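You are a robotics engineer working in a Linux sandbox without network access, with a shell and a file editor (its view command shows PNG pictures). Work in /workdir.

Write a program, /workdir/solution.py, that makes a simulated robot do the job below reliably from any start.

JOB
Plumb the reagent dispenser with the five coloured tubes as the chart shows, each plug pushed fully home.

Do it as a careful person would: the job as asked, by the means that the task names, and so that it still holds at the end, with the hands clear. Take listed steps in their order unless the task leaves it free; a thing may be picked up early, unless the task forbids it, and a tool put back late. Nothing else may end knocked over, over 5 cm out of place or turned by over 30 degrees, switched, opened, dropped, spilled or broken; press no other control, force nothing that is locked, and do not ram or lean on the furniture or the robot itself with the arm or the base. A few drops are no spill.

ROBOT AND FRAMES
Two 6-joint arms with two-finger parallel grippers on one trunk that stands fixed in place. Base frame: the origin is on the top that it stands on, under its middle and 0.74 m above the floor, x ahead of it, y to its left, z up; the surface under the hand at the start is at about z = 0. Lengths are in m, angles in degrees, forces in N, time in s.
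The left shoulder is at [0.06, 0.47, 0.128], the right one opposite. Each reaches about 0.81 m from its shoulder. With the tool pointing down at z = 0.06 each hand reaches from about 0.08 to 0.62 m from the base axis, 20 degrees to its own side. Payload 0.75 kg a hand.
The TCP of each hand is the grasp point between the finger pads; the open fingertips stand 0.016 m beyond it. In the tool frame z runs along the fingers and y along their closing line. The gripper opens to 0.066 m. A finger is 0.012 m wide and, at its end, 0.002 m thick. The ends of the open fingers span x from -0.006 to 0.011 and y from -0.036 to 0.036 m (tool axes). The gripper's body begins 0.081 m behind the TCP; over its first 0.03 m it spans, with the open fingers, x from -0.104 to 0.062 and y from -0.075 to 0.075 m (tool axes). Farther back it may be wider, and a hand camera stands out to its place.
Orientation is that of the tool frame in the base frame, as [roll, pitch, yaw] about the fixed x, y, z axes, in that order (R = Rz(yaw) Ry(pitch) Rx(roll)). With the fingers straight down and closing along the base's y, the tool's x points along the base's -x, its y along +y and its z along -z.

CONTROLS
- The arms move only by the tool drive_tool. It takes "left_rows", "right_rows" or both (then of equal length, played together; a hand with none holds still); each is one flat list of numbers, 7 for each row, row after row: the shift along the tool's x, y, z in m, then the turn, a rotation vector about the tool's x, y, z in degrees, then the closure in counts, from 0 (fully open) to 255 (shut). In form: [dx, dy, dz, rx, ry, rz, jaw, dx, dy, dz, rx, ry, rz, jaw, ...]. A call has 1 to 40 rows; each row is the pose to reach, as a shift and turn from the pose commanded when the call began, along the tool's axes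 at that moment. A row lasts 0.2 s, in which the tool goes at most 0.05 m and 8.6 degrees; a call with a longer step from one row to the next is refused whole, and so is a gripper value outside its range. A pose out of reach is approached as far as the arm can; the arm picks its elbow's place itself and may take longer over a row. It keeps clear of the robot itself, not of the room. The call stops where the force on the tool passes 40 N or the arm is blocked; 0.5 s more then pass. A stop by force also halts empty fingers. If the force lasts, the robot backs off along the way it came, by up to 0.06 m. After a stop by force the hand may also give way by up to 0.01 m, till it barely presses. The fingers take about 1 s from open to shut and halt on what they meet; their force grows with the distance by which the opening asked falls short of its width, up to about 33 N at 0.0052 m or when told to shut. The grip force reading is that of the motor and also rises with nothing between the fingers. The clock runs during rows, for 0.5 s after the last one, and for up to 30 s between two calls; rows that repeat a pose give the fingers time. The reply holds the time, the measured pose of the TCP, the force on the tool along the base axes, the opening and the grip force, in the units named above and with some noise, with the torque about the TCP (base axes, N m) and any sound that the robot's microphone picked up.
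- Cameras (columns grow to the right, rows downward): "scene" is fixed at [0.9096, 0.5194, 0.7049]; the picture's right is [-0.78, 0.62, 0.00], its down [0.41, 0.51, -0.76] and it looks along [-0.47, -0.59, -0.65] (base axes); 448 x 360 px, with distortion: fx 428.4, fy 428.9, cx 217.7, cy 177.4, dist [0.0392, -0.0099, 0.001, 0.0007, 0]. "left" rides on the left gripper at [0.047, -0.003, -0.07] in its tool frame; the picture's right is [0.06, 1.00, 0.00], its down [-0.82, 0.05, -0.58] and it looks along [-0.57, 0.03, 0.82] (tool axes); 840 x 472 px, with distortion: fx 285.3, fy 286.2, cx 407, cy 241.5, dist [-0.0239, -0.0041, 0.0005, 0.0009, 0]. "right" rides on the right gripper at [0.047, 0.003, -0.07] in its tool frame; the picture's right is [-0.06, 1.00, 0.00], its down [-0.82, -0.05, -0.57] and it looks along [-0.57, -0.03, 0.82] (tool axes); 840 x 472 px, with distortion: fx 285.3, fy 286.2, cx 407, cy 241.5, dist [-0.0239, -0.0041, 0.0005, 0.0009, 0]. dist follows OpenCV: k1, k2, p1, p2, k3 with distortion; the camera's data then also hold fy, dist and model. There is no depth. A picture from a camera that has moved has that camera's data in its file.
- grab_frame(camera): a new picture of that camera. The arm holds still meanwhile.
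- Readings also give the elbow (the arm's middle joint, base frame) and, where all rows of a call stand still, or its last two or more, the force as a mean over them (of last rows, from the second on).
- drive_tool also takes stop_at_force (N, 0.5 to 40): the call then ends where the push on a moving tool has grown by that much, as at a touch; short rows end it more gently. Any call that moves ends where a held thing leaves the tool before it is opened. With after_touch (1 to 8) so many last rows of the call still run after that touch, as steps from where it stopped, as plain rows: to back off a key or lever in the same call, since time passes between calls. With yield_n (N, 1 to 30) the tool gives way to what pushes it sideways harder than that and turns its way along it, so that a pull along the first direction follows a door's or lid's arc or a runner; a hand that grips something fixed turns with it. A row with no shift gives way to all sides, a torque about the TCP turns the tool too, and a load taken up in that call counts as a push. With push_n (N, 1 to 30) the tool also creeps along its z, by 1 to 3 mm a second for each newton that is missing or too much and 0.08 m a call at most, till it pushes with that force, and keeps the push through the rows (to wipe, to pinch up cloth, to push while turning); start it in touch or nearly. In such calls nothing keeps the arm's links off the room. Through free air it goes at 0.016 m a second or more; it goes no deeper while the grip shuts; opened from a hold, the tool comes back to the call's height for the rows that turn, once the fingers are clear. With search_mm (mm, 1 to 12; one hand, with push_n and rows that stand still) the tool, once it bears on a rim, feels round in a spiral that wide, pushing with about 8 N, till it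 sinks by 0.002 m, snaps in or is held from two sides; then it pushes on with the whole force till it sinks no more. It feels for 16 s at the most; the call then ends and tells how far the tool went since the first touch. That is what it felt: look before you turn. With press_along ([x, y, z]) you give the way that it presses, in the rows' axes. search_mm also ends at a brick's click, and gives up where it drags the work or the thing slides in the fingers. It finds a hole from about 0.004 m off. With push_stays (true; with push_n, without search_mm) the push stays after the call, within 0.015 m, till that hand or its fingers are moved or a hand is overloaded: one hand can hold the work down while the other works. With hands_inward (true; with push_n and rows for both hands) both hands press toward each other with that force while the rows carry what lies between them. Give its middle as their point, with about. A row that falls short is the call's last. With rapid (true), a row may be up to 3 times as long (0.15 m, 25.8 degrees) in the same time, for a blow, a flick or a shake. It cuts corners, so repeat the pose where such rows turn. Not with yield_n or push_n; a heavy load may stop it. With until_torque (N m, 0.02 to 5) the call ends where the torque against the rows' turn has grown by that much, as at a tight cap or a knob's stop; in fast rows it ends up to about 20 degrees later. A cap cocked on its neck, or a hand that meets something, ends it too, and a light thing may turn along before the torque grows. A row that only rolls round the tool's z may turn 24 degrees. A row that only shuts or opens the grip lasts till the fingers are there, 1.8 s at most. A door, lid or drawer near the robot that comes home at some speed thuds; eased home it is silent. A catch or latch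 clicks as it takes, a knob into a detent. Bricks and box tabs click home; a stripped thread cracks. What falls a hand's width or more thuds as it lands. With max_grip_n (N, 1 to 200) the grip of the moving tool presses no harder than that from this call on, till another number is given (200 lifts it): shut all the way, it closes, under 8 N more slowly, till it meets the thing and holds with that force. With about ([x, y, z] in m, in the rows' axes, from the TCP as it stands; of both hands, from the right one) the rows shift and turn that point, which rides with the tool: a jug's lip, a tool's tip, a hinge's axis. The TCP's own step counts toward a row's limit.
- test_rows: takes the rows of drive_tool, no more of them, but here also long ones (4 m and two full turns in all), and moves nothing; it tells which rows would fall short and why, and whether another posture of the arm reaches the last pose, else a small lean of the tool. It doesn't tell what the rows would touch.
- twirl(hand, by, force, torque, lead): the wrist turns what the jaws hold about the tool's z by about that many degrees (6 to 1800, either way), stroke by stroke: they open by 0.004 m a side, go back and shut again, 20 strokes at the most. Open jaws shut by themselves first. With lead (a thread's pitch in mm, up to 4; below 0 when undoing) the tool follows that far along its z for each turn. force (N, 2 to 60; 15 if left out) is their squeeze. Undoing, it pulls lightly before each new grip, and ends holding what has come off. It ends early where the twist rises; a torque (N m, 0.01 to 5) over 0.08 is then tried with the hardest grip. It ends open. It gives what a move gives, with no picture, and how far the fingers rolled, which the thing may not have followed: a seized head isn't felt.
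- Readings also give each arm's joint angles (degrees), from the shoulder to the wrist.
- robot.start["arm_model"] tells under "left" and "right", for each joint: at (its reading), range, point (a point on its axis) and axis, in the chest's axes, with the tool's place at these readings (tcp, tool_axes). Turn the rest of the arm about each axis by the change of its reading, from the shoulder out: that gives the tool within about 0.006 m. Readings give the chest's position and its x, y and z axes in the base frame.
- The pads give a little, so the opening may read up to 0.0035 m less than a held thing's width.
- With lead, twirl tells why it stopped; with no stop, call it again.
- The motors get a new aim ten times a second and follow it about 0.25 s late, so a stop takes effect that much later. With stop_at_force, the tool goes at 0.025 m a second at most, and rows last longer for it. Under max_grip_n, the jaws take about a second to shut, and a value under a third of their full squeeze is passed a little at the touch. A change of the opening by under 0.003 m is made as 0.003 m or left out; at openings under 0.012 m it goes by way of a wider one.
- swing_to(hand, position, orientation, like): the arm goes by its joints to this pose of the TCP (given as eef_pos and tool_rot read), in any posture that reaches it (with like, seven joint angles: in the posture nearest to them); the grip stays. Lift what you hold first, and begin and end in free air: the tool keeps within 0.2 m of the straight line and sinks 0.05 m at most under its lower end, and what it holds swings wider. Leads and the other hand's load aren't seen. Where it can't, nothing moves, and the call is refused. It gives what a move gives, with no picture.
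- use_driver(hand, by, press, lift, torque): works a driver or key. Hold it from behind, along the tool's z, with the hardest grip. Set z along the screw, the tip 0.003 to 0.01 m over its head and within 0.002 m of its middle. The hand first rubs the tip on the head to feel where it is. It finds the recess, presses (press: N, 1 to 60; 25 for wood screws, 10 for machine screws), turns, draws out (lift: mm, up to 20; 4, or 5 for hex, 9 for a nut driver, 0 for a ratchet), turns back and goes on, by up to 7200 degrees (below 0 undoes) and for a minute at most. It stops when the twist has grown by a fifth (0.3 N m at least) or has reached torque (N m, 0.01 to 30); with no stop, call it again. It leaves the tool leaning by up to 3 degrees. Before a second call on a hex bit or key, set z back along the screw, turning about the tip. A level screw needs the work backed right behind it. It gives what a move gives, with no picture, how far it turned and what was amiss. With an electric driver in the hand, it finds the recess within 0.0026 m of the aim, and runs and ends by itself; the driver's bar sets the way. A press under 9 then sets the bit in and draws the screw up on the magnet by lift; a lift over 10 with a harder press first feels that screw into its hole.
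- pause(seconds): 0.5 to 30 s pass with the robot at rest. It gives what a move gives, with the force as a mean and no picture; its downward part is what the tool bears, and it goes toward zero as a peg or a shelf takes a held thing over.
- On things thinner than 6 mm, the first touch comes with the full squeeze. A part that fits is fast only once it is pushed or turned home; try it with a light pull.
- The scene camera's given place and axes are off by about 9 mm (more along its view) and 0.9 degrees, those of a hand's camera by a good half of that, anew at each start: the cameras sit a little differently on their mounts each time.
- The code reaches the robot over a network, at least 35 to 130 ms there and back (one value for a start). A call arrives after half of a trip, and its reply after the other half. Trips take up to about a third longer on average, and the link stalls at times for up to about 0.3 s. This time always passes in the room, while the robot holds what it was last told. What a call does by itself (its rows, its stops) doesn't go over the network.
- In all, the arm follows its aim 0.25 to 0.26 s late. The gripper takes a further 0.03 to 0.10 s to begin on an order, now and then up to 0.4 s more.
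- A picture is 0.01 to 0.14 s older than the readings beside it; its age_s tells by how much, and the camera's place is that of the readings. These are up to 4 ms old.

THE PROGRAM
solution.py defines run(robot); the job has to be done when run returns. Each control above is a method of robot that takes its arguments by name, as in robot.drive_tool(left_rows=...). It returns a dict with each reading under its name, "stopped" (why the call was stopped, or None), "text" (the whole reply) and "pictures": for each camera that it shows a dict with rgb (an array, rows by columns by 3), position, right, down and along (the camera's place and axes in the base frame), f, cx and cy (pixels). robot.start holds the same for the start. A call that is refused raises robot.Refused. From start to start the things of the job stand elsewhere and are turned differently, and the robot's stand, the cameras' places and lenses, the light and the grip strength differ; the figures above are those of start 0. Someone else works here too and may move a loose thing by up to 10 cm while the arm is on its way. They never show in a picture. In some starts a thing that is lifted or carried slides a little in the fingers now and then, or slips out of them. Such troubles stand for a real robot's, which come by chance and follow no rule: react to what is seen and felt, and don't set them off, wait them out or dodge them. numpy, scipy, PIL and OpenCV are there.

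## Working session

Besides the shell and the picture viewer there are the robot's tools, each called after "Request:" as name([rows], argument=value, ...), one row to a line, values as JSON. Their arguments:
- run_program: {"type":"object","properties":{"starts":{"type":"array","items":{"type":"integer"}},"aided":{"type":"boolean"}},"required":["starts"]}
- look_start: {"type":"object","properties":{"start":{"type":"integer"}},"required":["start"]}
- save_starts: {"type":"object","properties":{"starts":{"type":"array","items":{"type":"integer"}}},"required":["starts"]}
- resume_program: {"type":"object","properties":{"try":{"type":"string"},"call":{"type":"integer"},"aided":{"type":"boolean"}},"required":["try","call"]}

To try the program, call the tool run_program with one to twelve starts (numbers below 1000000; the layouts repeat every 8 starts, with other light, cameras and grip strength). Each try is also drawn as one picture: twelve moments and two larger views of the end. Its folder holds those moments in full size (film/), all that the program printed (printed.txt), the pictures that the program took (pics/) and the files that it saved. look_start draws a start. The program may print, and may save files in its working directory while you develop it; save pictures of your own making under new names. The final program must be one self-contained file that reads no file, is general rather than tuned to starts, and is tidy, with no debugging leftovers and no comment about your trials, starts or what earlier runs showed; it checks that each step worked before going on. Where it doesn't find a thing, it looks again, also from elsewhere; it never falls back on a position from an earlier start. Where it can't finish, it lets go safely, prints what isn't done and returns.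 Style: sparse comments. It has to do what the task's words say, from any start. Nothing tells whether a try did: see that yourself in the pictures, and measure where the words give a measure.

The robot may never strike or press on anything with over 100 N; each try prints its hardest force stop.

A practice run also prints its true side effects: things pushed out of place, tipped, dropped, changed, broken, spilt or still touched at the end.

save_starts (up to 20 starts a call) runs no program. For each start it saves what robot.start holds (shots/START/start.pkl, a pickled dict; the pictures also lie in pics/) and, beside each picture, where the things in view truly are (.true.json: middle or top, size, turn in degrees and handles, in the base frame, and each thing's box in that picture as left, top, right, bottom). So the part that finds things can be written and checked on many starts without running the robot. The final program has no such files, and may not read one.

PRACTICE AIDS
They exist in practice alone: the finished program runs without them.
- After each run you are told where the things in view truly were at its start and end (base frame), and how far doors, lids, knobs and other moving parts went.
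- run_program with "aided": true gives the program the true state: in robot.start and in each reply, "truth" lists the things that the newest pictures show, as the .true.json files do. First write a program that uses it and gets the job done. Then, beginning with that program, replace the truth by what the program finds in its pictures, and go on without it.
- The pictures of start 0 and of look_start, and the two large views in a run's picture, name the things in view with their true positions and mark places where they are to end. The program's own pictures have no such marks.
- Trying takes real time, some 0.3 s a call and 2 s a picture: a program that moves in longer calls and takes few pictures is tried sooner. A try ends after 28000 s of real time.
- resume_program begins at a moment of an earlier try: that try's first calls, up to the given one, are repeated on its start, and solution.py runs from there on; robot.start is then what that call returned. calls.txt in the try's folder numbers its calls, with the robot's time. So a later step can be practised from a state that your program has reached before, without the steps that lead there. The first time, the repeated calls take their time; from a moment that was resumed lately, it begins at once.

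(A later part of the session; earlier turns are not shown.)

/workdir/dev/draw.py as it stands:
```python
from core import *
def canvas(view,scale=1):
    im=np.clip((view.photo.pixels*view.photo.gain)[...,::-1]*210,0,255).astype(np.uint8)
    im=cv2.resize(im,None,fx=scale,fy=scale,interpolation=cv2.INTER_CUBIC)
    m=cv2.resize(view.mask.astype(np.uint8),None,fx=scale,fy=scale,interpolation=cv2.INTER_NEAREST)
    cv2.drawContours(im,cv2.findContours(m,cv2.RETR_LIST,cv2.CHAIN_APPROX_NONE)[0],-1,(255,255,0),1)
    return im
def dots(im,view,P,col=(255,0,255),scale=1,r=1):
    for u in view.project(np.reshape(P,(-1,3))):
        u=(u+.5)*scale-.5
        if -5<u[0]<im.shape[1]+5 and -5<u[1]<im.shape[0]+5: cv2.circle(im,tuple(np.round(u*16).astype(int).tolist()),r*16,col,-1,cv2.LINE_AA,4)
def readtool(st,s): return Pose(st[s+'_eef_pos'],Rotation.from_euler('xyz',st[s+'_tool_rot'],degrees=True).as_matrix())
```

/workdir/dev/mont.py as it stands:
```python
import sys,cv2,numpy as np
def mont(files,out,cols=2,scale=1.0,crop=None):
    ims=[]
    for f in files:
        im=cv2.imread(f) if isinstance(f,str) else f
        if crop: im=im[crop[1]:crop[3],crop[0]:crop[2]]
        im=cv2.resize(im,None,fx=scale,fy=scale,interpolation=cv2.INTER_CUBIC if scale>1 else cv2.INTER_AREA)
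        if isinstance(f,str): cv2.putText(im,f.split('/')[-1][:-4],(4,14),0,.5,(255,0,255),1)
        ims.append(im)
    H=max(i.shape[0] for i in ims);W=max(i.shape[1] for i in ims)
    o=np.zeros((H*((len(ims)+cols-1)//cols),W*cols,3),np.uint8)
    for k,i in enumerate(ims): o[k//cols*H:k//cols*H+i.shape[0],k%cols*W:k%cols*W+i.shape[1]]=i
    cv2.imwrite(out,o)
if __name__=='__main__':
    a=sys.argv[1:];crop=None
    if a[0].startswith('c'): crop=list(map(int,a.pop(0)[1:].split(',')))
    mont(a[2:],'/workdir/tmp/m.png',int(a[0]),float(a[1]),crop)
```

```bash
cd /workdir; ls runs/043_start64/pics | grep png | tail -50 | tr '\n' ' '; echo; awk '$2>700' runs/043_start64/calls.txt | awk '{printf "%s:%s:%s ", $1,$2,substr($4,1,4)}'; cat dev/pics2.py; cat dev/rec.py
```

```text
456_left.png 458_left.png 463_right.png 465_right.png 467_right.png 469_right.png 471_right.png 473_right.png 477_right.png 479_right.png 485_right.png 489_left.png 491_left.png 493_left.png 497_left.png 499_left.png 501_left.png 505_left.png 506_right.png 518_right.png 520_right.png 522_right.png 526_right.png 528_right.png 530_right.png 533_right.png 537_right.png 539_right.png 542_right.png 548_left.png 549_right.png 553_left.png 558_left.png 564_left.png 571_right.png 576_right.png 582_right.png 588_right.png 590_right.png 592_right.png 595_right.png 599_left.png 601_left.png 603_left.png 605_left.png 607_left.png 609_left.png 614_right.png 616_right.png 618_right.png 
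429:700.4:driv 430:703.2:driv 431:703.9:driv 432:704.0:grab 433:705.5:driv 434:705.5:grab 435:706.9:driv 436:707.7:driv 437:708.8:driv 438:709.8:driv 439:709.9:grab 440:717.4:driv 441:718.9:driv 442:722.6:driv 443:722.7:grab 444:723.8:paus 445:723.9:grab 446:725.2:driv 447:725.2:grab 448:727.7:driv 449:729.2:driv 450:729.9:driv 451:730.0:grab 452:731.3:driv 453:731.4:grab 454:732.6:driv 455:732.7:grab 456:733.6:driv 457:734.3:driv 458:735.5:driv 459:735.5:grab 460:735.8:grab 461:745.7:driv 462:747.0:driv 463:747.8:driv 464:748.7:driv 465:749.9:driv 466:751.3:driv 467:755.6:driv 468:762.5:driv 469:766.2:driv 470:768.9:driv 471:768.9:grab 472:770.0:paus 473:770.0:grab 474:771.8:driv 475:771.8:grab 476:777.0:driv 477:779.2:driv 478:783.7:driv 479:783.8:grab 480:784.9:paus 481:784.9:grab 482:786.5:driv 483:786.6:grab 484:789.2:driv 485:789.3:grab 486:792.7:driv 487:796.9:driv 488:797.6:driv 489:797.7:grab 490:799.3:driv 491:799.3:grab 492:800.3:swin 493:801.3:driv 494:801.4:grab 495:802.3:driv 496:803.0:swin 497:803.8:driv 498:804.6:swin 499:805.7:driv 500:805.8:grab 501:806.1:grab 502:816.6:driv 503:817.5:driv 504:818.3:driv 505:818.4:grab 506:819.5:driv 507:820.2:driv 508:821.6:driv 509:822.8:driv 510:822.8:grab 511:824.5:driv 512:826.1:driv 513:827.2:driv 514:828.2:driv 515:829.4:driv 516:829.4:grab 517:831.1:driv 518:834.8:driv 519:838.5:driv 520:839.5:driv 521:840.2:driv 522:840.3:grab 523:841.3:driv 524:842.0:driv 525:843.6:driv 526:844.8:driv 527:844.8:grab 528:846.6:driv 529:848.2:driv 530:849.3:driv 531:850.3:driv 532:851.5:driv 533:851.5:grab 534:853.1:driv 535:855.6:swin 536:861.8:driv 537:865.2:driv 538:866.5:driv 539:866.6:grab 540:869.6:driv 541:869.6:grab 542:873.5:driv 543:873.5:grab 544:881.5:driv 545:881.6:grab 546:888.7:driv 547:894.9:driv 548:896.1:driv 549:896.1:grab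 550:902.7:driv 551:902.7:grab 552:904.7:driv 553:904.8:grab 554:906.8:driv 555:906.9:grab 556:916.2:driv 557:916.3:grab 558:918.5:driv 559:918.6:grab 560:925.1:driv 561:933.6:driv 562:941.4:driv 563:941.5:grab 564:945.0:driv 565:945.1:grab 566:949.3:driv 567:949.3:grab 568:958.7:driv 569:966.5:driv import sys,glob,os,mont,cv2
ims=[]
for a in sys.argv[3:]:
    run,ns=a.split(':'); d=glob.glob(f'/workdir/runs/{run}*')[0]
    fs=sorted((x for x in glob.glob(d+'/pics/*.png') if '/000_' not in x),key=lambda x:int(os.path.basename(x).split('_')[0]))
    if os.path.exists(d+'/skip'): fs=fs[1:]
    for n in ns.split(','):
        im=cv2.imread(fs[int(n)-1]); im=im if 'scene' in fs[int(n)-1] else im[::-1,::-1].copy(); cv2.putText(im,run[-2:]+'/'+n+' '+fs[int(n)-1].split('_')[-1][:-4],(4,24),0,.8,(0,255,255),2); ims.append(im)
mont.mont(ims,'/workdir/tmp/m.png',int(sys.argv[1]),float(sys.argv[2]))
"""dev harness: logs looks, saves state at checkpoints"""
from draw import *
import mont,os,traceback,core
D6=np.array([1e3,1e3,1e3,57.3,57.3,57.3])
class Rec:
    cap=1000; troubles=0; most=9; calls=0; looks=[]; t0=time.process_time()
def patch(robot,shot=None,calls=0):
    Rec.calls=calls; Rec.looks=[]; Rec.pics=0
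    if shot is not None:
        if robot.start.get('pictures'): open('skip','w')
        z=pickle.load(open(shot,'rb')); pickle.dump(z,open('start.pkl','wb')); robot.start['pictures']=z['pictures']; robot.start['arm_model']=z['arm_model']
    if hasattr(Link,'_call'): return
    Link._call=Link.call; Arm._look=Arm.look
    def call(self,name,**k):
        if Rec.calls>=Rec.cap: raise RuntimeError('cap')
        Rec.calls+=1; Rec.pics+=name=='grab_frame'; return self._call(name,**k)
    def look(self):
        v=self._look(); v.n=Rec.pics; v.side=self.side
        Rec.looks.append(dict(n=Rec.pics,call=Rec.calls,side=self.side,pose=v.pose,mount=self.mount,gap=self.gap,q=self.q,truth=self.link.readings.get('truth'))); pickle.dump(Rec.looks,open('looks.pkl','wb')); return v
    Link.call=call; Arm.look=look
class P(pickle.Pickler):
    def persistent_id(self,o):
        if isinstance(o,Link): return ('link',)
        if isinstance(o,View): return ('view',getattr(o,'dir',os.getcwd()),getattr(o,'n',None),getattr(o,'side',None),o.pose.p.tolist(),o.pose.R.tolist(),np.packbits(o.mask).tobytes()) if hasattr(o,'n') else ('none',)
def save(obj,name=None): P(open(name or f'state{Rec.calls}.pkl','wb')).dump(obj)
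def picture(d,n,side):
    fs=sorted((x for x in glob.glob(d+'/pics/*.png') if '/000_' not in x),key=lambda x:int(os.path.basename(x).split('_')[0]))
    if os.path.exists(d+'/skip'): fs=fs[1:]
    f=fs[n-1][:-4]; assert f.endswith(side),(f,side); j=json.load(open(f+'.json')); j=j.get('camera',j); j['rgb']=cv2.imread(f+'.png')[...,::-1]; return j
def load(f,link=None):
    class U(pickle.Unpickler):
        def persistent_load(self,i):
            if i[0]=='link': return link
            if i[0]=='none': return None
            v=View(picture(*i[1:4])); v.dir,v.n,v.side=i[1:4]; v.pose=Pose(i[4],i[5]); v.mask=np.unpackbits(np.frombuffer(i[6],np.uint8)).reshape(v.mask.shape)>0; return v
    return U(open(f,'rb')).load()
def oldview(d,n):
    e=[e for e in pickle.load(open(d+'/looks.pkl','rb')) if e['n']==n][0]; v=View(picture(d,n,e['side'])); v.pose=e['pose']; mask_fingers(v,e['mount'],e['gap'],2); v.e=e; return v
def crop(v,P,frames=(),half=90,scale=3):
    im=canvas(v,scale)
    for f in frames: dots(im,v,f.out(np.r_[hexagon(BODY_HALF),hexagon(-BODY_HALF),[[0,0,NOSE.z[1]],[0,0,SLEEVE.z[0]]]]),scale=scale)
    u=(v.project(P)*scale).astype(int).clip(0,[im.shape[1],im.shape[0]]); h=half*scale
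    return cv2.copyMakeBorder(im,h,h,h,h,0)[u[1]:u[1]+2*h,u[0]:u[0]+2*h].copy()
```

```bash
cd /workdir; cat src/p5_arm.py src/p6_room.py
```

```text
# ---------------------------------------------------------------- the arms

class Trouble(Exception):
    """A step that did not work."""


class Link:
    """Calls the robot; keeps its newest readings and what it has heard."""

    def __init__(self, robot):
        self.robot, self.readings, self.heard = robot, dict(robot.start), ""

    def call(self, name, **arguments):
        try:
            reply = getattr(self.robot, name)(**arguments)
        except self.robot.Refused as refusal:
            raise Trouble(f"{name} was refused: {refusal}") from refusal
        self.readings.update(reply)
        self.heard += "".join(line for line in reply["text"].splitlines() if line.startswith("heard"))
        return reply

    def picture(self, camera):
        return View(self.call("grab_frame", camera=camera)["pictures"][camera])

    def wait(self, seconds):
        self.call("pause", seconds=seconds)


def whitener(info, floor):
    return np.linalg.cholesky(np.linalg.inv(np.linalg.inv(info + np.eye(6)) + np.linalg.inv(floor))).T


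class Arm:
    """One arm with its camera. Poses are true ones in the dispenser's frame; postures are joint readings."""

    def __init__(self, link, side):
        self.link, self.side = link, side
        self.nominal = self.chain = Chain(link.robot.start, side)
        first = View(link.robot.start["pictures"][side])
        self.given_mount = self.mount = self.nominal.tool(self.q).inverse() @ first.pose
        self.finger_views, self.finger_fit, self.wide_view = [first.at(self.mount)], None, None
        self.first_shoulder, self.sightings, self.errors = self.nominal.shoulder, [], np.zeros(17)
        self.aim, self.bias, self.load, self.jaw, self.held, self.leans = None, np.zeros(6), 0, 0, None, []

    def reading(self, name):
        return self.link.readings[f"{self.side}_{name}"]

    @property
    def q(self):
        """The posture; the pose's readings give it more finely than those of the joints."""
        joints = np.array(self.reading("joint angles"))[REAL_JOINTS]
        q = self.nominal.solve(Pose(self.reading("eef_pos"), Rotation.from_euler("xyz", self.reading("tool_rot"), degrees=True).as_matrix()))
        return q if np.abs(wrap(q - joints)).max() < 10 else joints

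    @property
    def gap(self):
        return float(self.reading("width"))

    @property
    def tool(self):
        return self.chain.tool(self.q)

    @property
    def grasp(self):
        """The tool's pose in the frame of the held plug, whose x is taken toward the hand."""
        return plug_frame(self.held.frame.p, self.held.axis, -UP).inverse()

    def tail(self, q):
        """Where the tube is, a little behind the held plug."""
        return (self.chain.tool(q) @ self.held.frame @ Pose(TAIL)).p

    def stand_in(self, frame):
        self.first_shoulder = frame.inverse() @ self.nominal.shoulder
        self.sightings, self.errors = [], np.zeros(17)
        self.chain = self.nominal.changed(self.first_shoulder, np.zeros(6))

    def look(self):
        view = self.link.picture(self.side)
        if len(self.finger_views) < 4 and self.jaw == 0:
            self.finger_views.append(view.at(self.given_mount))
            self.finger_fit = sight_fingers(self.finger_views, self.gap)
            self.mount = self.finger_fit.frame
        view.pose = self.tool @ self.mount
        mask_fingers(view, self.mount, self.gap, 2)
        if self.jaw == 0:
            self.wide_view = view
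        return view

    def outlook(self, q):
        """A view that tells what the camera would have in its picture in this posture."""
        return self.wide_view.at(self.chain.tool(q) @ self.mount)

    def sight(self, view, plugged=()):
        """Puts the view where the dispenser shows it to be and learns from that; tells whether it could."""
        metres, degrees = ((0.015, 4.0), (0.008, 2.5), (0.005, 1.5), (0.002, 0.5))[min(len(self.sightings), 3)]
        fit = sight_dispenser(view, metres, degrees, plugged)
        if fit.found < 120 or fit.share < 0.5:
            return False
        view.pose = fit.frame
        self.sightings.append((self.q, fit.frame, whitener(fit.info, spread(0.001, 0.15))))
        self.calibrate()
        return True

    def calibrate(self):
        """Fits the shoulder's place, the joints' offsets and the camera's mount to all sightings."""
        postures, poses, weights = zip(*self.sightings)
        seen = Pose([pose.p for pose in poses], [pose.R for pose in poses])
        sigma = np.r_[0.02, 0.02, 0.002, np.radians([0.15, 0.15, 3]), 1, 1, 2.5, 2.5, 2.5]
        fingers = whitener(25 * self.finger_fit.info + spread(0.01, 0.4), spread(0.0003, 0.1))

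        def model(x):
            return self.nominal.changed(self.first_shoulder.nudged(x[:6]), np.r_[0, x[6:11]]), self.finger_fit.frame.nudged(x[11:])

        def misfit(x):
            chain, mount = model(x)
            eye = chain.tool(np.array(postures)) @ mount
            steps = np.c_[seen.p - eye.p, turn_vector(seen.R @ np.swapaxes(eye.R, 1, 2))]
            return np.r_[apply(np.array(weights), steps).ravel(), x[:11] / sigma, fingers @ x[11:]]

        self.errors = least_squares(misfit, self.errors, x_scale=np.r_[sigma, [0.002] * 6], loss="soft_l1", f_scale=2, max_nfev=12).x
        self.chain, self.mount = model(self.errors)

    def anchor(self):
        """Rows count from the commanded pose; where that is unknown, the present one is commanded."""
        if self.aim is None:
            self.aim, self.load = self.q - self.chain.slop(self.q)[0], 0
            pose = self.nominal.tool(self.aim)
            with contextlib.suppress(Trouble):
                if not self.link.call("swing_to", hand=self.side, position=pose.p.tolist(), like=np.insert(self.aim, 2, 0).tolist(),
                                      orientation=Rotation.from_matrix(pose.R).as_euler("xyz", degrees=True).tolist())["stopped"]:
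                    return
            self.aim = self.q

    def rows(self, aims):
        steps = self.nominal.tool(self.aim).inverse() @ self.nominal.tool(aims)
        return np.c_[steps.p, np.degrees(turn_vector(steps.R)), np.full(len(aims), self.jaw)].ravel().tolist()

    def aims_for(self, path):
        """Aims that make the soft joints follow the postures."""
        sag, band = self.chain.slop(path)
        moves = np.diff(np.vstack([self.q, path]), axis=0)
        lead, leads = (self.aim - self.load - self.q + sag[0] + self.bias).clip(-band[0], band[0]), []
        for move, limit in zip(moves, band):
            lead = (lead + 6 * move).clip(-limit, limit)
            leads.append(lead)
        return path - sag - self.bias + np.array(leads)

    def straight(self, pose):
        path = self.chain.solve(self.tool.line_to(pose))
        if self.chain.slack(path).min() < min(self.chain.slack(self.q), 0) - 3:
            raise Trouble("a pose is out of reach")
        return path

    def slide(self, pose, pace=0.02):
        follow([self], self.straight(pose)[:, None], pace)

    def settle(self, pose, tolerance=0.0007, tries=3):
        """Goes straight to the pose and corrects what the joints fall short of."""
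        for _ in range(tries):
            self.slide(pose, 0.01)
            if norm(self.tool.p - pose.p) < tolerance:
                break

    def press(self, pose, force):
        """Heads for the pose while the held plug is pushed down with this extra force."""
        self.anchor()
        corners = np.array([self.q, self.chain.solve(pose)])
        if np.isnan(corners).any():
            raise Trouble("a pose is out of reach")
        path = paced([self], corners[:, None], 0.001, 1.0)[:, 0]
        path = np.vstack([path, path[-1:].repeat(max(3 - len(path), 1), 0)])
        load = self.chain.give(self.q, self.held.frame.p, -force * UP)
        loads = self.load + (load - self.load) * np.minimum(np.arange(1, len(path) + 1) / 3, 1)[:, None]
        aims, self.load = self.aims_for(path) + loads, load
        drive([self], aims[:, None])

    def grip(self, gap):
        self.anchor()
        jaw = int(np.clip(255 * (1 - gap / FULL_GAP), 0, 255))
        if jaw != self.jaw or abs(self.gap - gap) > 0.02:
            self.jaw, self.held = jaw, None
            drive([self], self.aim[None, None])


def drive(arms, aims):
    """Plays the aims (rows x arms x joints). Where the arms don't get there, the commanded poses are unknown."""
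    if np.isnan(aims).any():
        raise Trouble("a pose is out of reach")
    for part in np.array_split(aims, (len(aims) + 39) // 40):
        reply = arms[0].link.call("drive_tool", **{f"{arm.side}_rows": arm.rows(part[:, k]) for k, arm in enumerate(arms)})
        astray = "out of reach" in reply["text"] or any((np.abs(aim - arm.q) - np.abs(arm.load)).max() > 8 for arm, aim in zip(arms, part[-1]))
        for arm, aim in zip(arms, part[-1]):
            arm.aim = None if reply["stopped"] or astray else aim
        if reply["stopped"] or astray:
            raise Trouble(f"the arm did not get to its pose: {reply['stopped'] or 'it fell short'}")


def paced(arms, path, pace, degrees=6.5):
    """The path (rows x arms x joints) in rows of at most `pace` metres, without its first one."""
    fine, cost = dense(path, 1.0), 1e-9
    for k, arm in enumerate(arms):
        tools = arm.chain.tool(fine[:, k])
        turns = np.degrees(norm(turn_vector(tools.R[1:] @ np.swapaxes(tools.R[:-1], 1, 2))))
        cost = np.maximum(cost, np.maximum(norm(np.diff(tools.p, axis=0)) / pace, turns / degrees))
    cost = np.r_[0, np.cumsum(cost)]
    marks = np.linspace(0, cost[-1], int(cost[-1]) + 2)[1:]
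    return np.apply_along_axis(lambda joint: np.interp(marks, cost, joint), 0, fine)


def follow(arms, path, pace=0.035):
    """Takes the arms through the postures (rows x arms x joints) together."""
    if np.isnan(path).any():
        raise Trouble("a pose is out of reach")
    for arm in arms:
        arm.anchor()
    path = paced(arms, np.concatenate([[[arm.q for arm in arms]], path]), pace)
    aims = np.stack([np.vstack([arm.aim, arm.aims_for(path[:, k])]) for k, arm in enumerate(arms)], 1)
    drive(arms, np.concatenate([paced(arms, aims[k:k + 2], 0.048, 8.3) for k in range(len(path))]))
    for k, arm in enumerate(arms):
        off, arm.load = arm.q - path[-1, k], 0
        if np.abs(off[:3]).max() > 1.2:
            arm.aim = None
        else:
            arm.bias = (arm.bias + 0.3 * off).clip(-0.4, 0.4)


# ---------------------------------------------------------------- keeping clear

TABLE, WALL = Box((-2, 2), (-2, 2), (-1, 0)), Box((-2, 2), (0.61, 2), (-1, 2))
HULL = Box((-0.045, 0.045), (-0.36, 0.284), (0, 0.16))
BEHIND = [Box((-0.06, 0), (-0.25, 0.36), (0, 0.305), CHART_FACE.shifted([-0.07, 0, 0]))]
CELL, CELL_COUNTS, FIRST_CELL = 0.006, (71, 141, 61), np.array([-0.21, -0.45, 0])
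CELLS = FIRST_CELL + CELL * np.indices(CELL_COUNTS).reshape(3, -1).T
# Ways to leave or reach a pose: back along the fingers, up, and out toward the open table.
DETOURS = ((0, 0, 0), (0, 0.05, 0), (0.06, 0.03, 0), (0, 0.1, 0), (0.06, 0.1, 0), (0, 0.16, 0), (0, 0.22, 0), (0, 0.03, 0.08), (0, 0.14, 0.08))


def in_sight(view, points, screens, reach=0.45):
    seen = view.shows(view.project(points), 4) & (norm(points - view.pose.p) < reach)
    seen[seen] = ~hidden_by(screens, view.pose.p, points[seen])
    return seen


class Thicket:
    """The cells in which the fitted tubes may be: all that they can reach, less those that pictures show to be empty."""

    def __init__(self):
        self.cells, self.field = {}, None

    def span(self, colour, ends, length):
        cells = CELLS[norm(CELLS - ends[0]) + norm(CELLS - ends[1]) < length]
        self.cells[colour], self.field = cells[distance_to(DISPENSER, cells) > 0.003], None

    def drop(self, colour):
        if self.cells.pop(colour, None) is not None:
            self.field = None

    def carve(self, view, screens):
        for colour, cells in self.cells.items():
            bare = sample(view.gaps(colour), view.project(cells)) > 2.5 + 0.7 * CELL * view.focal[0] / np.maximum(view.depth(cells), 0.02)
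            self.cells[colour], self.field = cells[~(bare & in_sight(view, cells, screens))], None

    def distance(self, points):
        if self.field is None:
            empty = np.ones(CELL_COUNTS, bool)
            for cells in self.cells.values():
                empty[tuple(np.round((cells - FIRST_CELL) / CELL).astype(int).T)] = False
            self.field = np.float32(empty if empty.all() else CELL * ndimage.distance_transform_edt(empty))
        index = (np.nan_to_num(points).reshape(-1, 3) - FIRST_CELL) / CELL
        return ndimage.map_coordinates(self.field, index.T, order=1, cval=1.0).reshape(np.shape(points)[:-1])


class Room:
    """What the arms have to keep clear of, in the dispenser's frame."""

    def __init__(self, arms):
        self.arms, self.chart, self.plugged, self.hanging = arms, BEHIND, {}, []
        self.thicket, self.random = Thicket(), np.random.default_rng(0)

    def other(self, arm):
        return self.arms[arm is self.arms[0]]

    @property
    def base(self):
        """The robot's base frame."""
        arm = max(self.arms, key=lambda a: len(a.sightings))
        return arm.chain.shoulder @ arm.nominal.shoulder.inverse()

    def solids(self, plugged=None):
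        stems = [part for port in (self.plugged if plugged is None else plugged) for part in stem(port)]
        return [Group(HULL, DISPENSER + stems), TABLE, WALL, MAST.placed(self.base)] + self.chart + self.hanging

    def screens(self):
        return DISPENSER + [part for port in self.plugged for part in stem(port)] + self.chart + [MAST.placed(self.base)]

    def on_bench(self, place):
        return (BENCH.distance(place) < 0) & (distance_to(DISPENSER[1:6], place) > 0.003) & (distance_to(CAPS + self.chart, place) > (0.006 if place[2] < 0.012 else 0.012))

    def spheres(self, arm, q, gap=None, tips=True):
        gap = arm.gap if gap is None else gap
        centres, radii = arm.chain.spheres(q, gap)
        if not tips:
            return centres, radii
        ends = [[0.0025, s * (gap / 2 + 0.003), 0.011] for s in (-1, 1)]
        if arm.held:
            ends += list(arm.held.frame.out([0.016 * UP, 0 * UP]))
        tool = arm.chain.tool(q)
        ends = tool.p[..., None, :] + np.array(ends) @ np.swapaxes(tool.R, -1, -2)
        return np.concatenate([centres, ends], -2), np.r_[radii, [0.007] * ends.shape[-2]]

    def free(self, arm, q, solids=None, **hand):
        """The least distance from the arm in these postures to the solids."""
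        centres, radii = self.spheres(arm, q, **hand)
        return (distance_to(self.solids() if solids is None else solids, centres) - radii).min(-1)

    def brush(self, arm, q, margin=0.008, **hand):
        """How deep each of the arm's spheres reaches into the fitted tubes; these give way, but may catch on it."""
        centres, radii = self.spheres(arm, q, **hand)
        return np.maximum(radii + margin - self.thicket.distance(centres), 0)

    def apart(self, arm, q, theirs=None, **hand):
        """The least distance between the arm in these postures and the other one, less a margin."""
        other = self.other(arm)
        (a, ra), (b, rb) = self.spheres(arm, q, **hand), self.spheres(other, other.q if theirs is None else theirs)
        squares = np.sum(a * a, -1)[..., None] + np.sum(b * b, -1)[..., None, :] - 2 * a @ np.swapaxes(b, -1, -2)
        return (np.sqrt(np.maximum(squares, 0)) - ra[:, None] - rb).min((-1, -2)) - 0.01

    def clearance(self, arm, q, **hand):
        return np.minimum(self.free(arm, q, **hand), self.apart(arm, q, **hand))

    def route(self, goals, margin=0.02, leeway=None, effort=400, most_drag=0.0005):
        """A clear path (rows x arms x joints) to the goals (arm: posture), or None; `leeway` must stay positive on it too."""
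        arms = list(goals)
        ends = np.array([[arm.q for arm in arms], list(goals.values())])
        solids = self.solids()

        def distances(path):
            between = self.apart(arms[0], path[:, 0], path[:, 1] if len(arms) > 1 else None)
            return np.stack([self.free(arm, path[:, k], solids) for k, arm in enumerate(arms)] + [between], 1)

        def beside(end, back, up, out):
            return np.array([arm.chain.solve(arm.chain.tool(q).back(back).shifted([out, 0, up])) for arm, q in zip(arms, ends[end])])

        def faults(corners):
            """How far the path falls short of being clear, and how far it drags the arms through the tubes."""
            if np.isnan(corners).any():
                return np.inf, np.inf
            path = dense(corners, 3.0)
            places = [arm.chain.tool(path[:, k]).p for k, arm in enumerate(arms)]
            gone = np.stack([norm(p[:, None] - p[[0, -1]]) for p in places], -1)
            gone = np.concatenate([gone, gone.max(-1, keepdims=True)], -1)
            spare = [distances(path) - np.minimum(margin, (at_ends - 0.003 + 0.2 * gone).min(1))]
            spare += [0.002 * (arm.chain.slack(path[:, k]) - min(arm.chain.slack(ends[:, k]).min(), 0) + 1) for k, arm in enumerate(arms)]
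            spare += [leeway(dict(zip(arms, np.swapaxes(path, 0, 1))))] if leeway else []
            depths = np.hstack([self.brush(arm, path[:, k], 0.012) for k, arm in enumerate(arms)])
            steps = np.hstack([norm(np.gradient(self.spheres(arm, path[:, k])[0], axis=0)) for k, arm in enumerate(arms)])
            drag, inside = np.sum(depths * steps), np.maximum(depths - 0.012, 0)
            spare += [10 * (most_drag + 0.05 * inside[[0, -1]].sum() - np.sum(inside * steps))]
            return sum(np.maximum(-part, 0).sum() for part in spare), drag and drag + 1e-6 * np.abs(np.diff(path, axis=0)).sum()

        at_ends, best, corners = distances(ends), (np.inf, np.inf), None
        if not at_ends[1].min() > -0.003:
            return None
        for a, b in sorted(itertools.product(DETOURS, repeat=2), key=np.sum):
            trial = np.array([ends[0], beside(0, a[0], a[1] / 3, a[2]), *np.linspace(beside(0, *a), beside(1, *b), 6),
                              beside(1, b[0], b[1] / 3, b[2]), ends[1]])
            trial = trial[np.r_[True, ~(np.abs(np.diff(trial, axis=0)).max((1, 2)) < 1e-6)]] if np.ptp(ends, axis=0).max() > 0.01 else trial
            if (found := faults(trial)) < best:
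                best, corners = found, trial
            if best == (0, 0):
                break
        for step in range(effort * (corners is not None)):
            if best == (0, 0) or (best[0] == 0 and step > 150):
                break
            bump = np.exp(-((np.arange(len(corners)) - self.random.uniform(1, len(corners) - 2)) / self.random.uniform(0.6, 3)) ** 2)
            bump[[0, -1]] = 0
            push = self.random.normal(size=ends[0].shape) * [1, 1, 1, 2, 2, 2] * self.random.uniform(1, 12)
            trial = corners + bump[:, None, None] * push * (self.random.random(push.shape) < 0.4)
            if (found := faults(trial)) < best:
                best, corners = found, trial
        return corners if best[0] == 0 else None

    def go(self, goals, pace=0.035, drags=(0.0005, 0.0015), **options):
        """Moves to the goals, brushing the fitted tubes no more than it has to."""
        for drag in drags:
            path = self.route(goals, most_drag=drag, **options)
            if path is not None:
                follow(list(goals), path, pace)
                return
        raise Trouble("no clear way for the arm")

    def viewpoints(self, arm, target, distances, steepness=(55, 90), headings=(0, 360), count=1500, near=None, rolls=180):
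        """Clear postures whose camera sees the target ahead of the fingers, the nearest to `near` or the present one first."""
        draw = self.random.uniform
        sight = (rz(draw(*headings, count)) @ ry(draw(*steepness, count)))[..., 0]
        x = unit(np.cross(np.cross(sight, level(heading(-sight) + draw(-rolls, rolls, count))), sight))
        R = np.stack([x, np.cross(sight, x), sight], -1) @ ry(12)
        eyes = target - sight * draw(*distances, count)[:, None]
        q = arm.chain.solve(Pose(eyes - apply(R, arm.mount.p), R))
        q = q[(arm.chain.slack(q) > 5) & ~hidden_by(DISPENSER, target + 0.004 * UP, eyes)][:600]
        q = q[(self.clearance(arm, q) > 0.03) & ~self.brush(arm, q, 0.015).any(-1)] if len(q) else q
        return q[np.argsort(norm((q - (arm.q if near is None else near)) * [2, 2, 2, 1, 1, 0.7]))]
```

```bash
cd /workdir/dev; cat > bycall.py <<'E'
"""python bycall.py COLS SCALE run call,call,...  -> tmp/m.png ; calls must be grab_frame calls"""
import sys,glob,os,mont,cv2
d=glob.glob(f'/workdir/runs/{sys.argv[3]}*')[0]
fs=sorted((x for x in glob.glob(d+'/pics/*.png') if '/000_' not in x),key=lambda x:int(os.path.basename(x).split('_')[0]))
if os.path.exists(d+'/skip'): fs=fs[1:]
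G=[int(l.split()[0]) for l in open(d+'/calls.txt') if 'grab_frame' in l]
a=sys.argv[4]
want=[c for c in G if int(a.split('-')[0])<=c<=int(a.split('-')[1])] if '-' in a else [int(x) for x in a.split(',')]
ims=[]
for c in want:
    f=fs[G.index(c)]; im=cv2.imread(f); im=im if 'scene' in f else im[::-1,::-1].copy(); cv2.putText(im,f'c{c} '+os.path.basename(f)[:-4],(4,24),0,.8,(0,255,255),2); ims.append(im)
mont.mont(ims,'/workdir/tmp/m.png',int(sys.argv[1]),float(sys.argv[2]))
E
python bycall.py 3 0.7 043_start64 500-545
```

```text
(no output)
```

View /workdir/tmp/m.png

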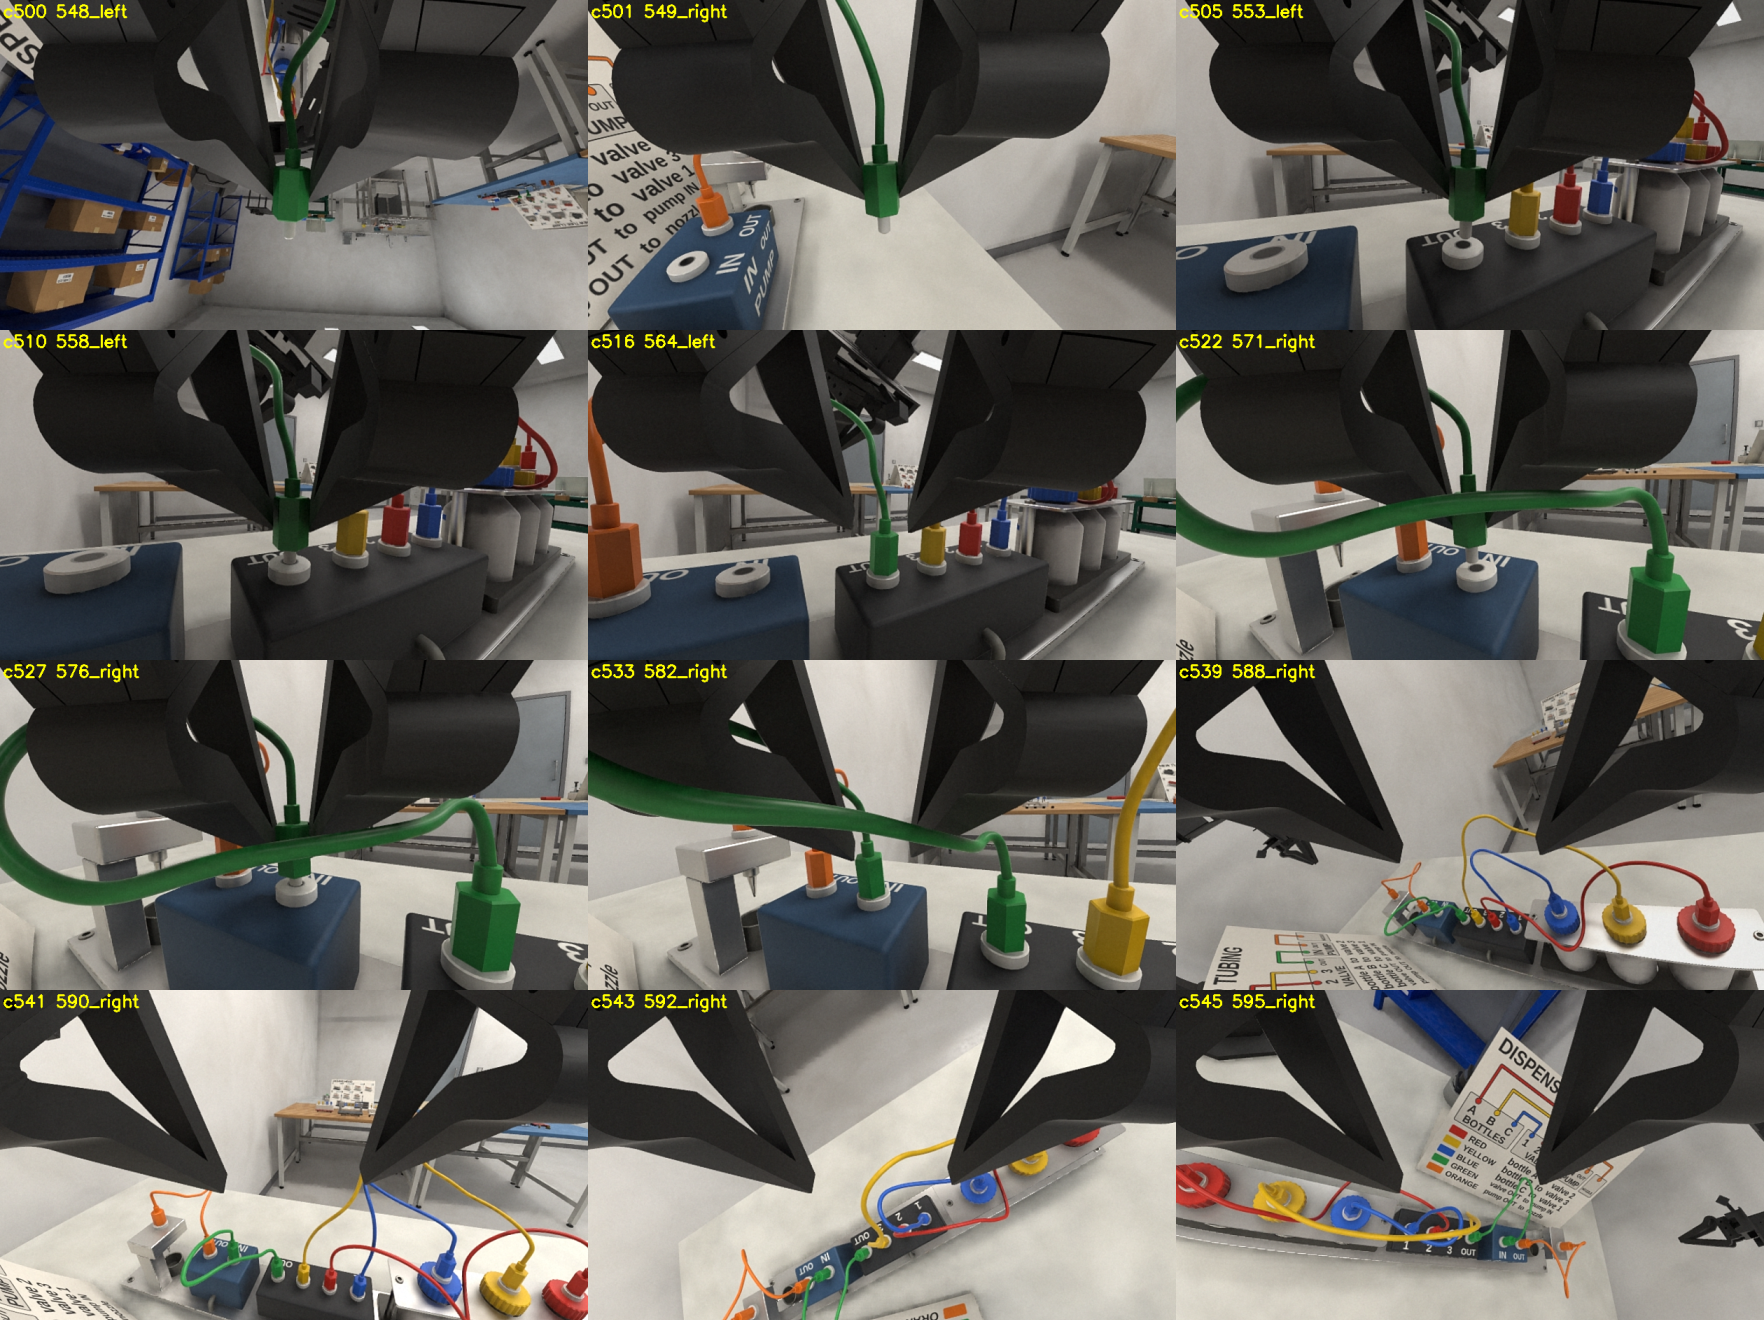

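```bash
cd /workdir/dev; python bycall.py 3 0.75 043_start64 546-569
```

```text
(no output)
```

View /workdir/tmp/m.png

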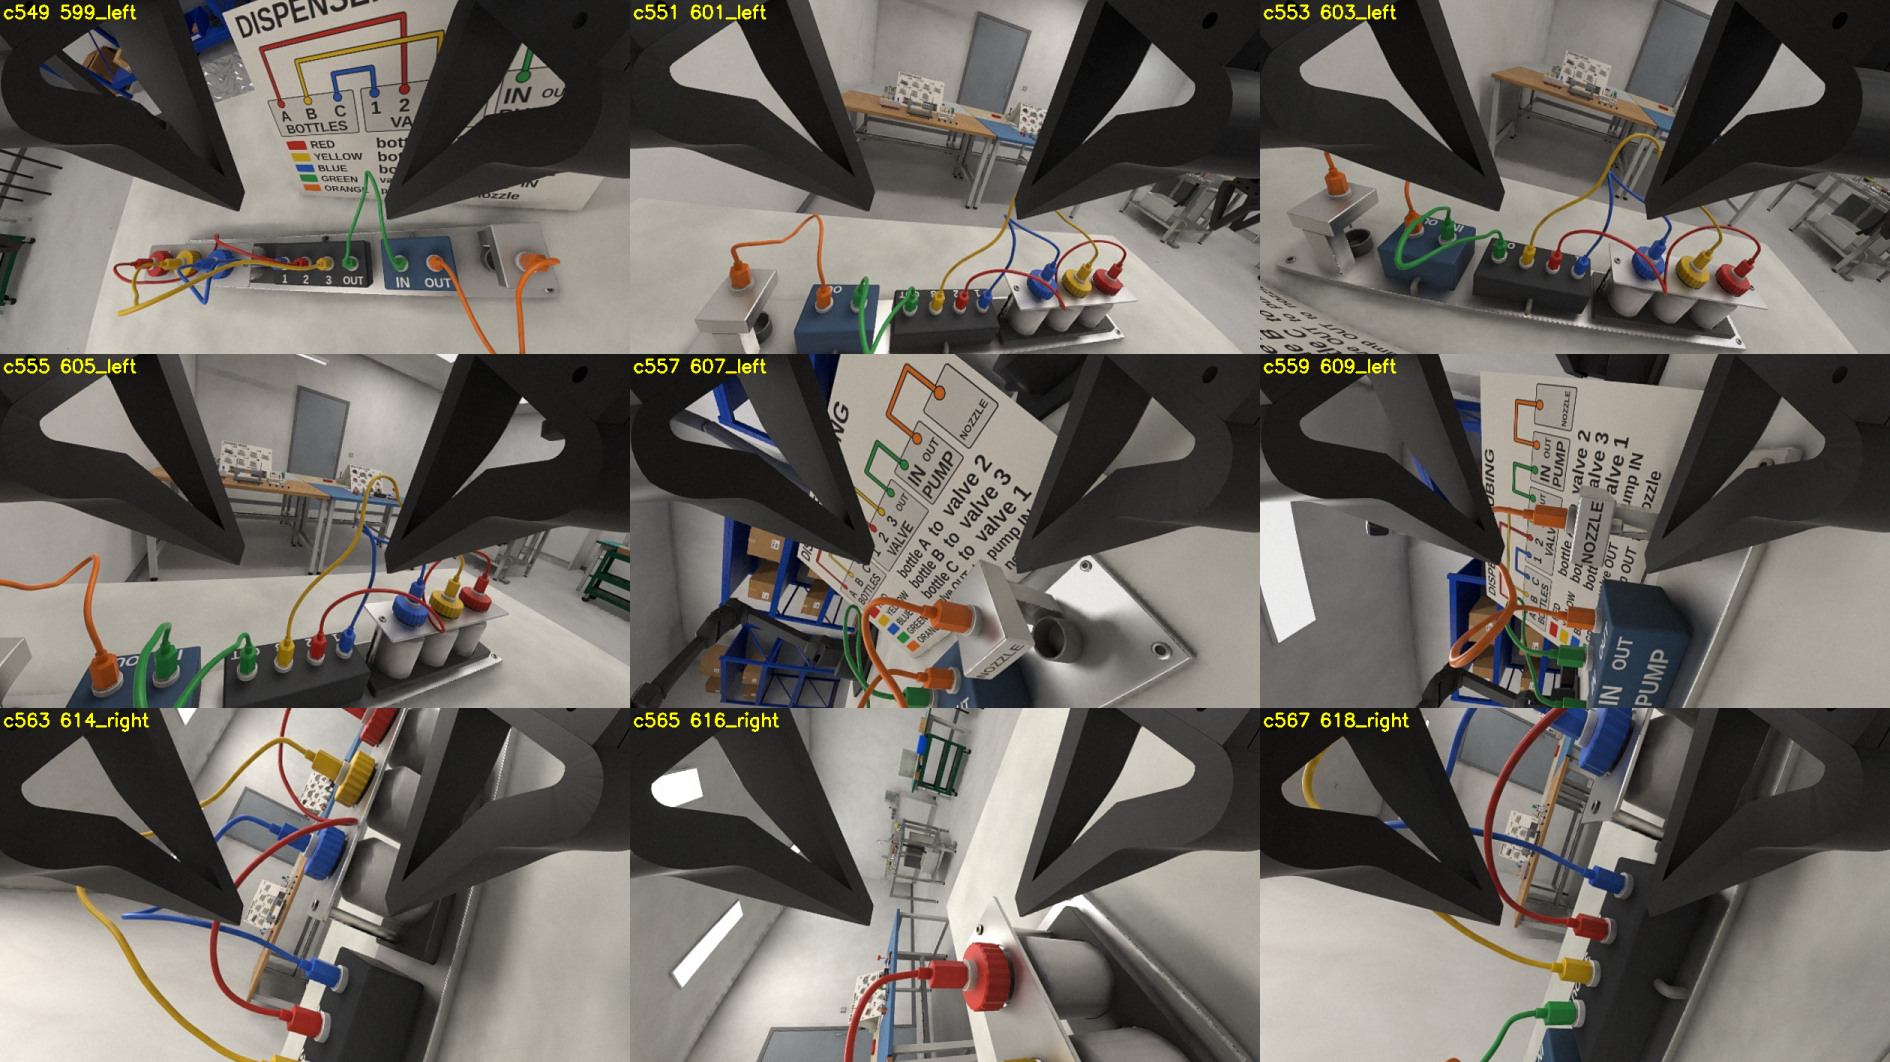

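```bash
cd /workdir; python - <<'E'
import cv2,numpy as np
d='runs/043_start64/pics/'
def c(f,x,y,h=45,s=7):
    im=cv2.imread(d+f)[::-1,::-1]; return cv2.resize(im[y-h:y+h,x-h:x+h],None,fx=s,fy=s,interpolation=cv2.INTER_CUBIC)
a=c('609_left.png',int((1585-1260)/.75),int((640-354)/.75)); b=c('582_right.png',int((860-588)/.7),int((885-660)/.7)); e=c('618_right.png',int((1575-1260)/.75),int((992-708)/.75))
cv2.imwrite('tmp/m.png',np.hstack([a,b,e]))
E
grep -h "home " runs/04[01]*/log.txt | grep -v "true \[\]" | sed 's/.* home/home/' | awk '{print}' | head -150 | cut -c1-70 | paste - - - 
```

```text
home nozzle 32 0.9 true [-1.0] d12 e15	home pump OUT 35 0.5 true [0.0] d13 e20	home nozzle 33 1.2 true [-1.0] d12 e18
home pump OUT 36 0.2 true [-1.0] d13 e17	home valve 1 61 0.6 true [-1.0] d13 e22	home bottle C 64 0.0 true [-1.0] d13 e21
home valve 2 85 0.5 true [-1.0] d12 e16	home bottle A 88 0.7 true [-1.0] d13 e13	home nozzle 29 0.7 true [-1.0] d13 e19
home pump OUT 32 0.3 true [-1.0] d12 e21	home valve 1 53 0.4 true [-1.0] d13 e18	home bottle C 56 -0.3 true [-1.0] d12 e21
home [([0.002, -0.296, 0.158], -72.0, 1), ([-0.019, -0.059, 0.068], -2	home valve 2 91 0.5 true [-1.0] d12 e17	home bottle A 94 -0.0 true [-1.0] d12 e22
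home pump IN 119 0.7 true [-1.0] d13 e16	home valve OUT 122 1.0 true [-1.0] d12 e16	home valve 3 146 0.3 true [-1.0] d13 e21
home bottle B 149 0.8 true [-1.0] d12 e22	home nozzle 158 0.5 true [-1.0] d15 e22	home pump OUT 158 0.3 true [-1.0] d18 e29
home pump IN 158 0.5 true [-1.0] d21 e26	home valve 1 159 0.2 true [-1.0] d15 e28	home valve 2 159 0.5 true [-1.0] d15 e29
home valve OUT 159 0.2 true [-1.0] d17 e25	home valve 3 159 0.2 true [-1.0] d16 e28	home bottle C 160 0.8 true [-1.0] d17 e26
home bottle A 160 -0.1 true [-1.0] d17 e27	home bottle B 160 -0.0 true [-1.0] d15 e29	home nozzle 30 1.5 true [-1.0] d13 e16
home pump OUT 33 0.5 true [-1.0] d12 e21	home valve 1 55 0.8 true [-1.0] d14 e15	home bottle C 58 0.8 true [-1.0] d12 e19
home valve 2 80 0.6 true [-1.0] d13 e15	home bottle A 83 1.0 true [-1.0] d12 e19	home valve 3 105 1.0 true [-1.0] d14 e21
home bottle B 108 0.8 true [-1.0] d11 e13	home valve OUT 161 0.9 true [0.0] d13 e17	home pump IN 164 -0.4 true [-1.0] d11 e24
home nozzle 173 1.6 true [-1.0] d16 e27	home nozzle 174 1.3 true [-1.0] d15 e10	home nozzle 175 1.4 true [-1.0] d15 e20
home pump OUT 176 -0.0 true [-1.0] d17 e27	home valve 1 177 -0.7 true [-1.0] d18 e30	home bottle C 177 0.6 true [-1.0] d14 e12
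home valve 2 177 1.1 true [-1.0] d19 e28	home bottle B 177 0.2 true [-1.0] d16 e11	home bottle A 178 0.3 true [-1.0] d13 e22
home valve 3 179 1.0 true [-1.0] d17 e26	home valve OUT 179 1.4 true [0.0] d14 e32	home pump IN 180 0.8 true [-1.0] d15 e11
home nozzle 32 0.8 true [-1.0] d12 e17	home pump OUT 35 0.7 true [-1.0] d12 e17	home valve 1 57 0.1 true [-1.0] d12 e16
home bottle C 60 0.3 true [-1.0] d12 e9	home valve 2 82 0.6 true [-1.0] d12 e14	home bottle A 85 0.8 true [-1.0] d12 e16
home valve 3 109 0.0 true [-1.0] d12 e25	home bottle B 112 0.6 true [-1.0] d12 e21	home pump IN 135 0.9 true [-1.0] d12 e11
home valve OUT 138 0.1 true [-1.0] d12 e23	home nozzle 147 0.9 true [-1.0] d14 e23	home pump OUT 148 0.1 true [-1.0] d18 e25
home pump IN 148 0.6 true [-1.0] d15 e31	home bottle C 149 0.1 true [-1.0] d16 e31	home bottle A 149 0.7 true [-1.0] d19 e26
home bottle B 149 0.4 true [-1.0] d16 e31	home valve 2 150 0.4 true [-1.0] d16 e30	home valve 3 151 1.0 true [-1.0] d17 e18
home valve OUT 151 0.1 true [-1.0] d14 e22	home nozzle 35 0.9 true [-1.0] d12 e13	home pump OUT 38 0.7 true [-1.0] d13 e17
home valve 1 59 0.2 true [-1.0] d12 e18	home bottle C 62 0.3 true [-1.0] d13 e11	home valve 2 88 1.5 true [-1.0] d12 e14
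home bottle A 91 1.3 true [-1.0] d13 e16	home pump IN 115 -0.0 true [-1.0] d12 e16	home valve OUT 118 0.1 true [-1.0] d13 e20
home valve 3 142 0.6 true [-1.0] d12 e16	home bottle B 145 0.8 true [-1.0] d12 e18	home nozzle 154 0.9 true [-1.0] d14 e11
home pump OUT 154 0.2 true [-1.0] d15 e25	home pump IN 154 0.9 true [-1.0] d16 e23	home valve 1 155 1.1 true [-1.0] d14 e19
home valve 2 155 1.0 true [-1.0] d15 e18	home valve OUT 155 1.1 true [-1.0] d18 e15	home valve 3 155 -0.1 true [-1.0] d16 e16
home bottle C 156 0.6 true [-1.0] d18 e21	home bottle A 156 0.3 true [-1.0] d15 e24	home bottle B 156 -0.1 true [-1.0] d15 e25
home nozzle 30 1.0 true [-1.0] d12 e19	home pump OUT 33 0.5 true [-1.0] d13 e19	home valve 1 59 0.6 true [-1.0] d12 e23
home bottle C 62 0.6 true [-1.0] d13 e19	home valve 2 88 0.5 true [-1.0] d12 e16	home bottle A 92 1.4 true [-1.0] d13 e19
home pump IN 116 -0.1 true [-1.0] d12 e20	home valve OUT 119 0.7 true [-1.0] d13 e18	home valve 3 144 0.7 true [-1.0] d12 e20
home bottle B 147 0.2 true [-1.0] d13 e16	home nozzle 156 0.8 true [-1.0] d17 e19	home pump OUT 156 0.3 true [-1.0] d18 e30
home pump IN 156 -0.3 true [-1.0] d19 e29	home valve 1 157 0.7 true [-1.0] d14 e21	home valve 2 157 0.7 true [-1.0] d15 e20
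home valve OUT 157 0.5 true [-1.0] d18 e17	home valve 3 157 0.1 true [-1.0] d16 e19	home bottle C 158 0.8 true [-1.0] d18 e22
home bottle A 158 0.5 true [-1.0] d17 e23	home bottle B 158 -0.0 true [-1.0] d16 e24	
```

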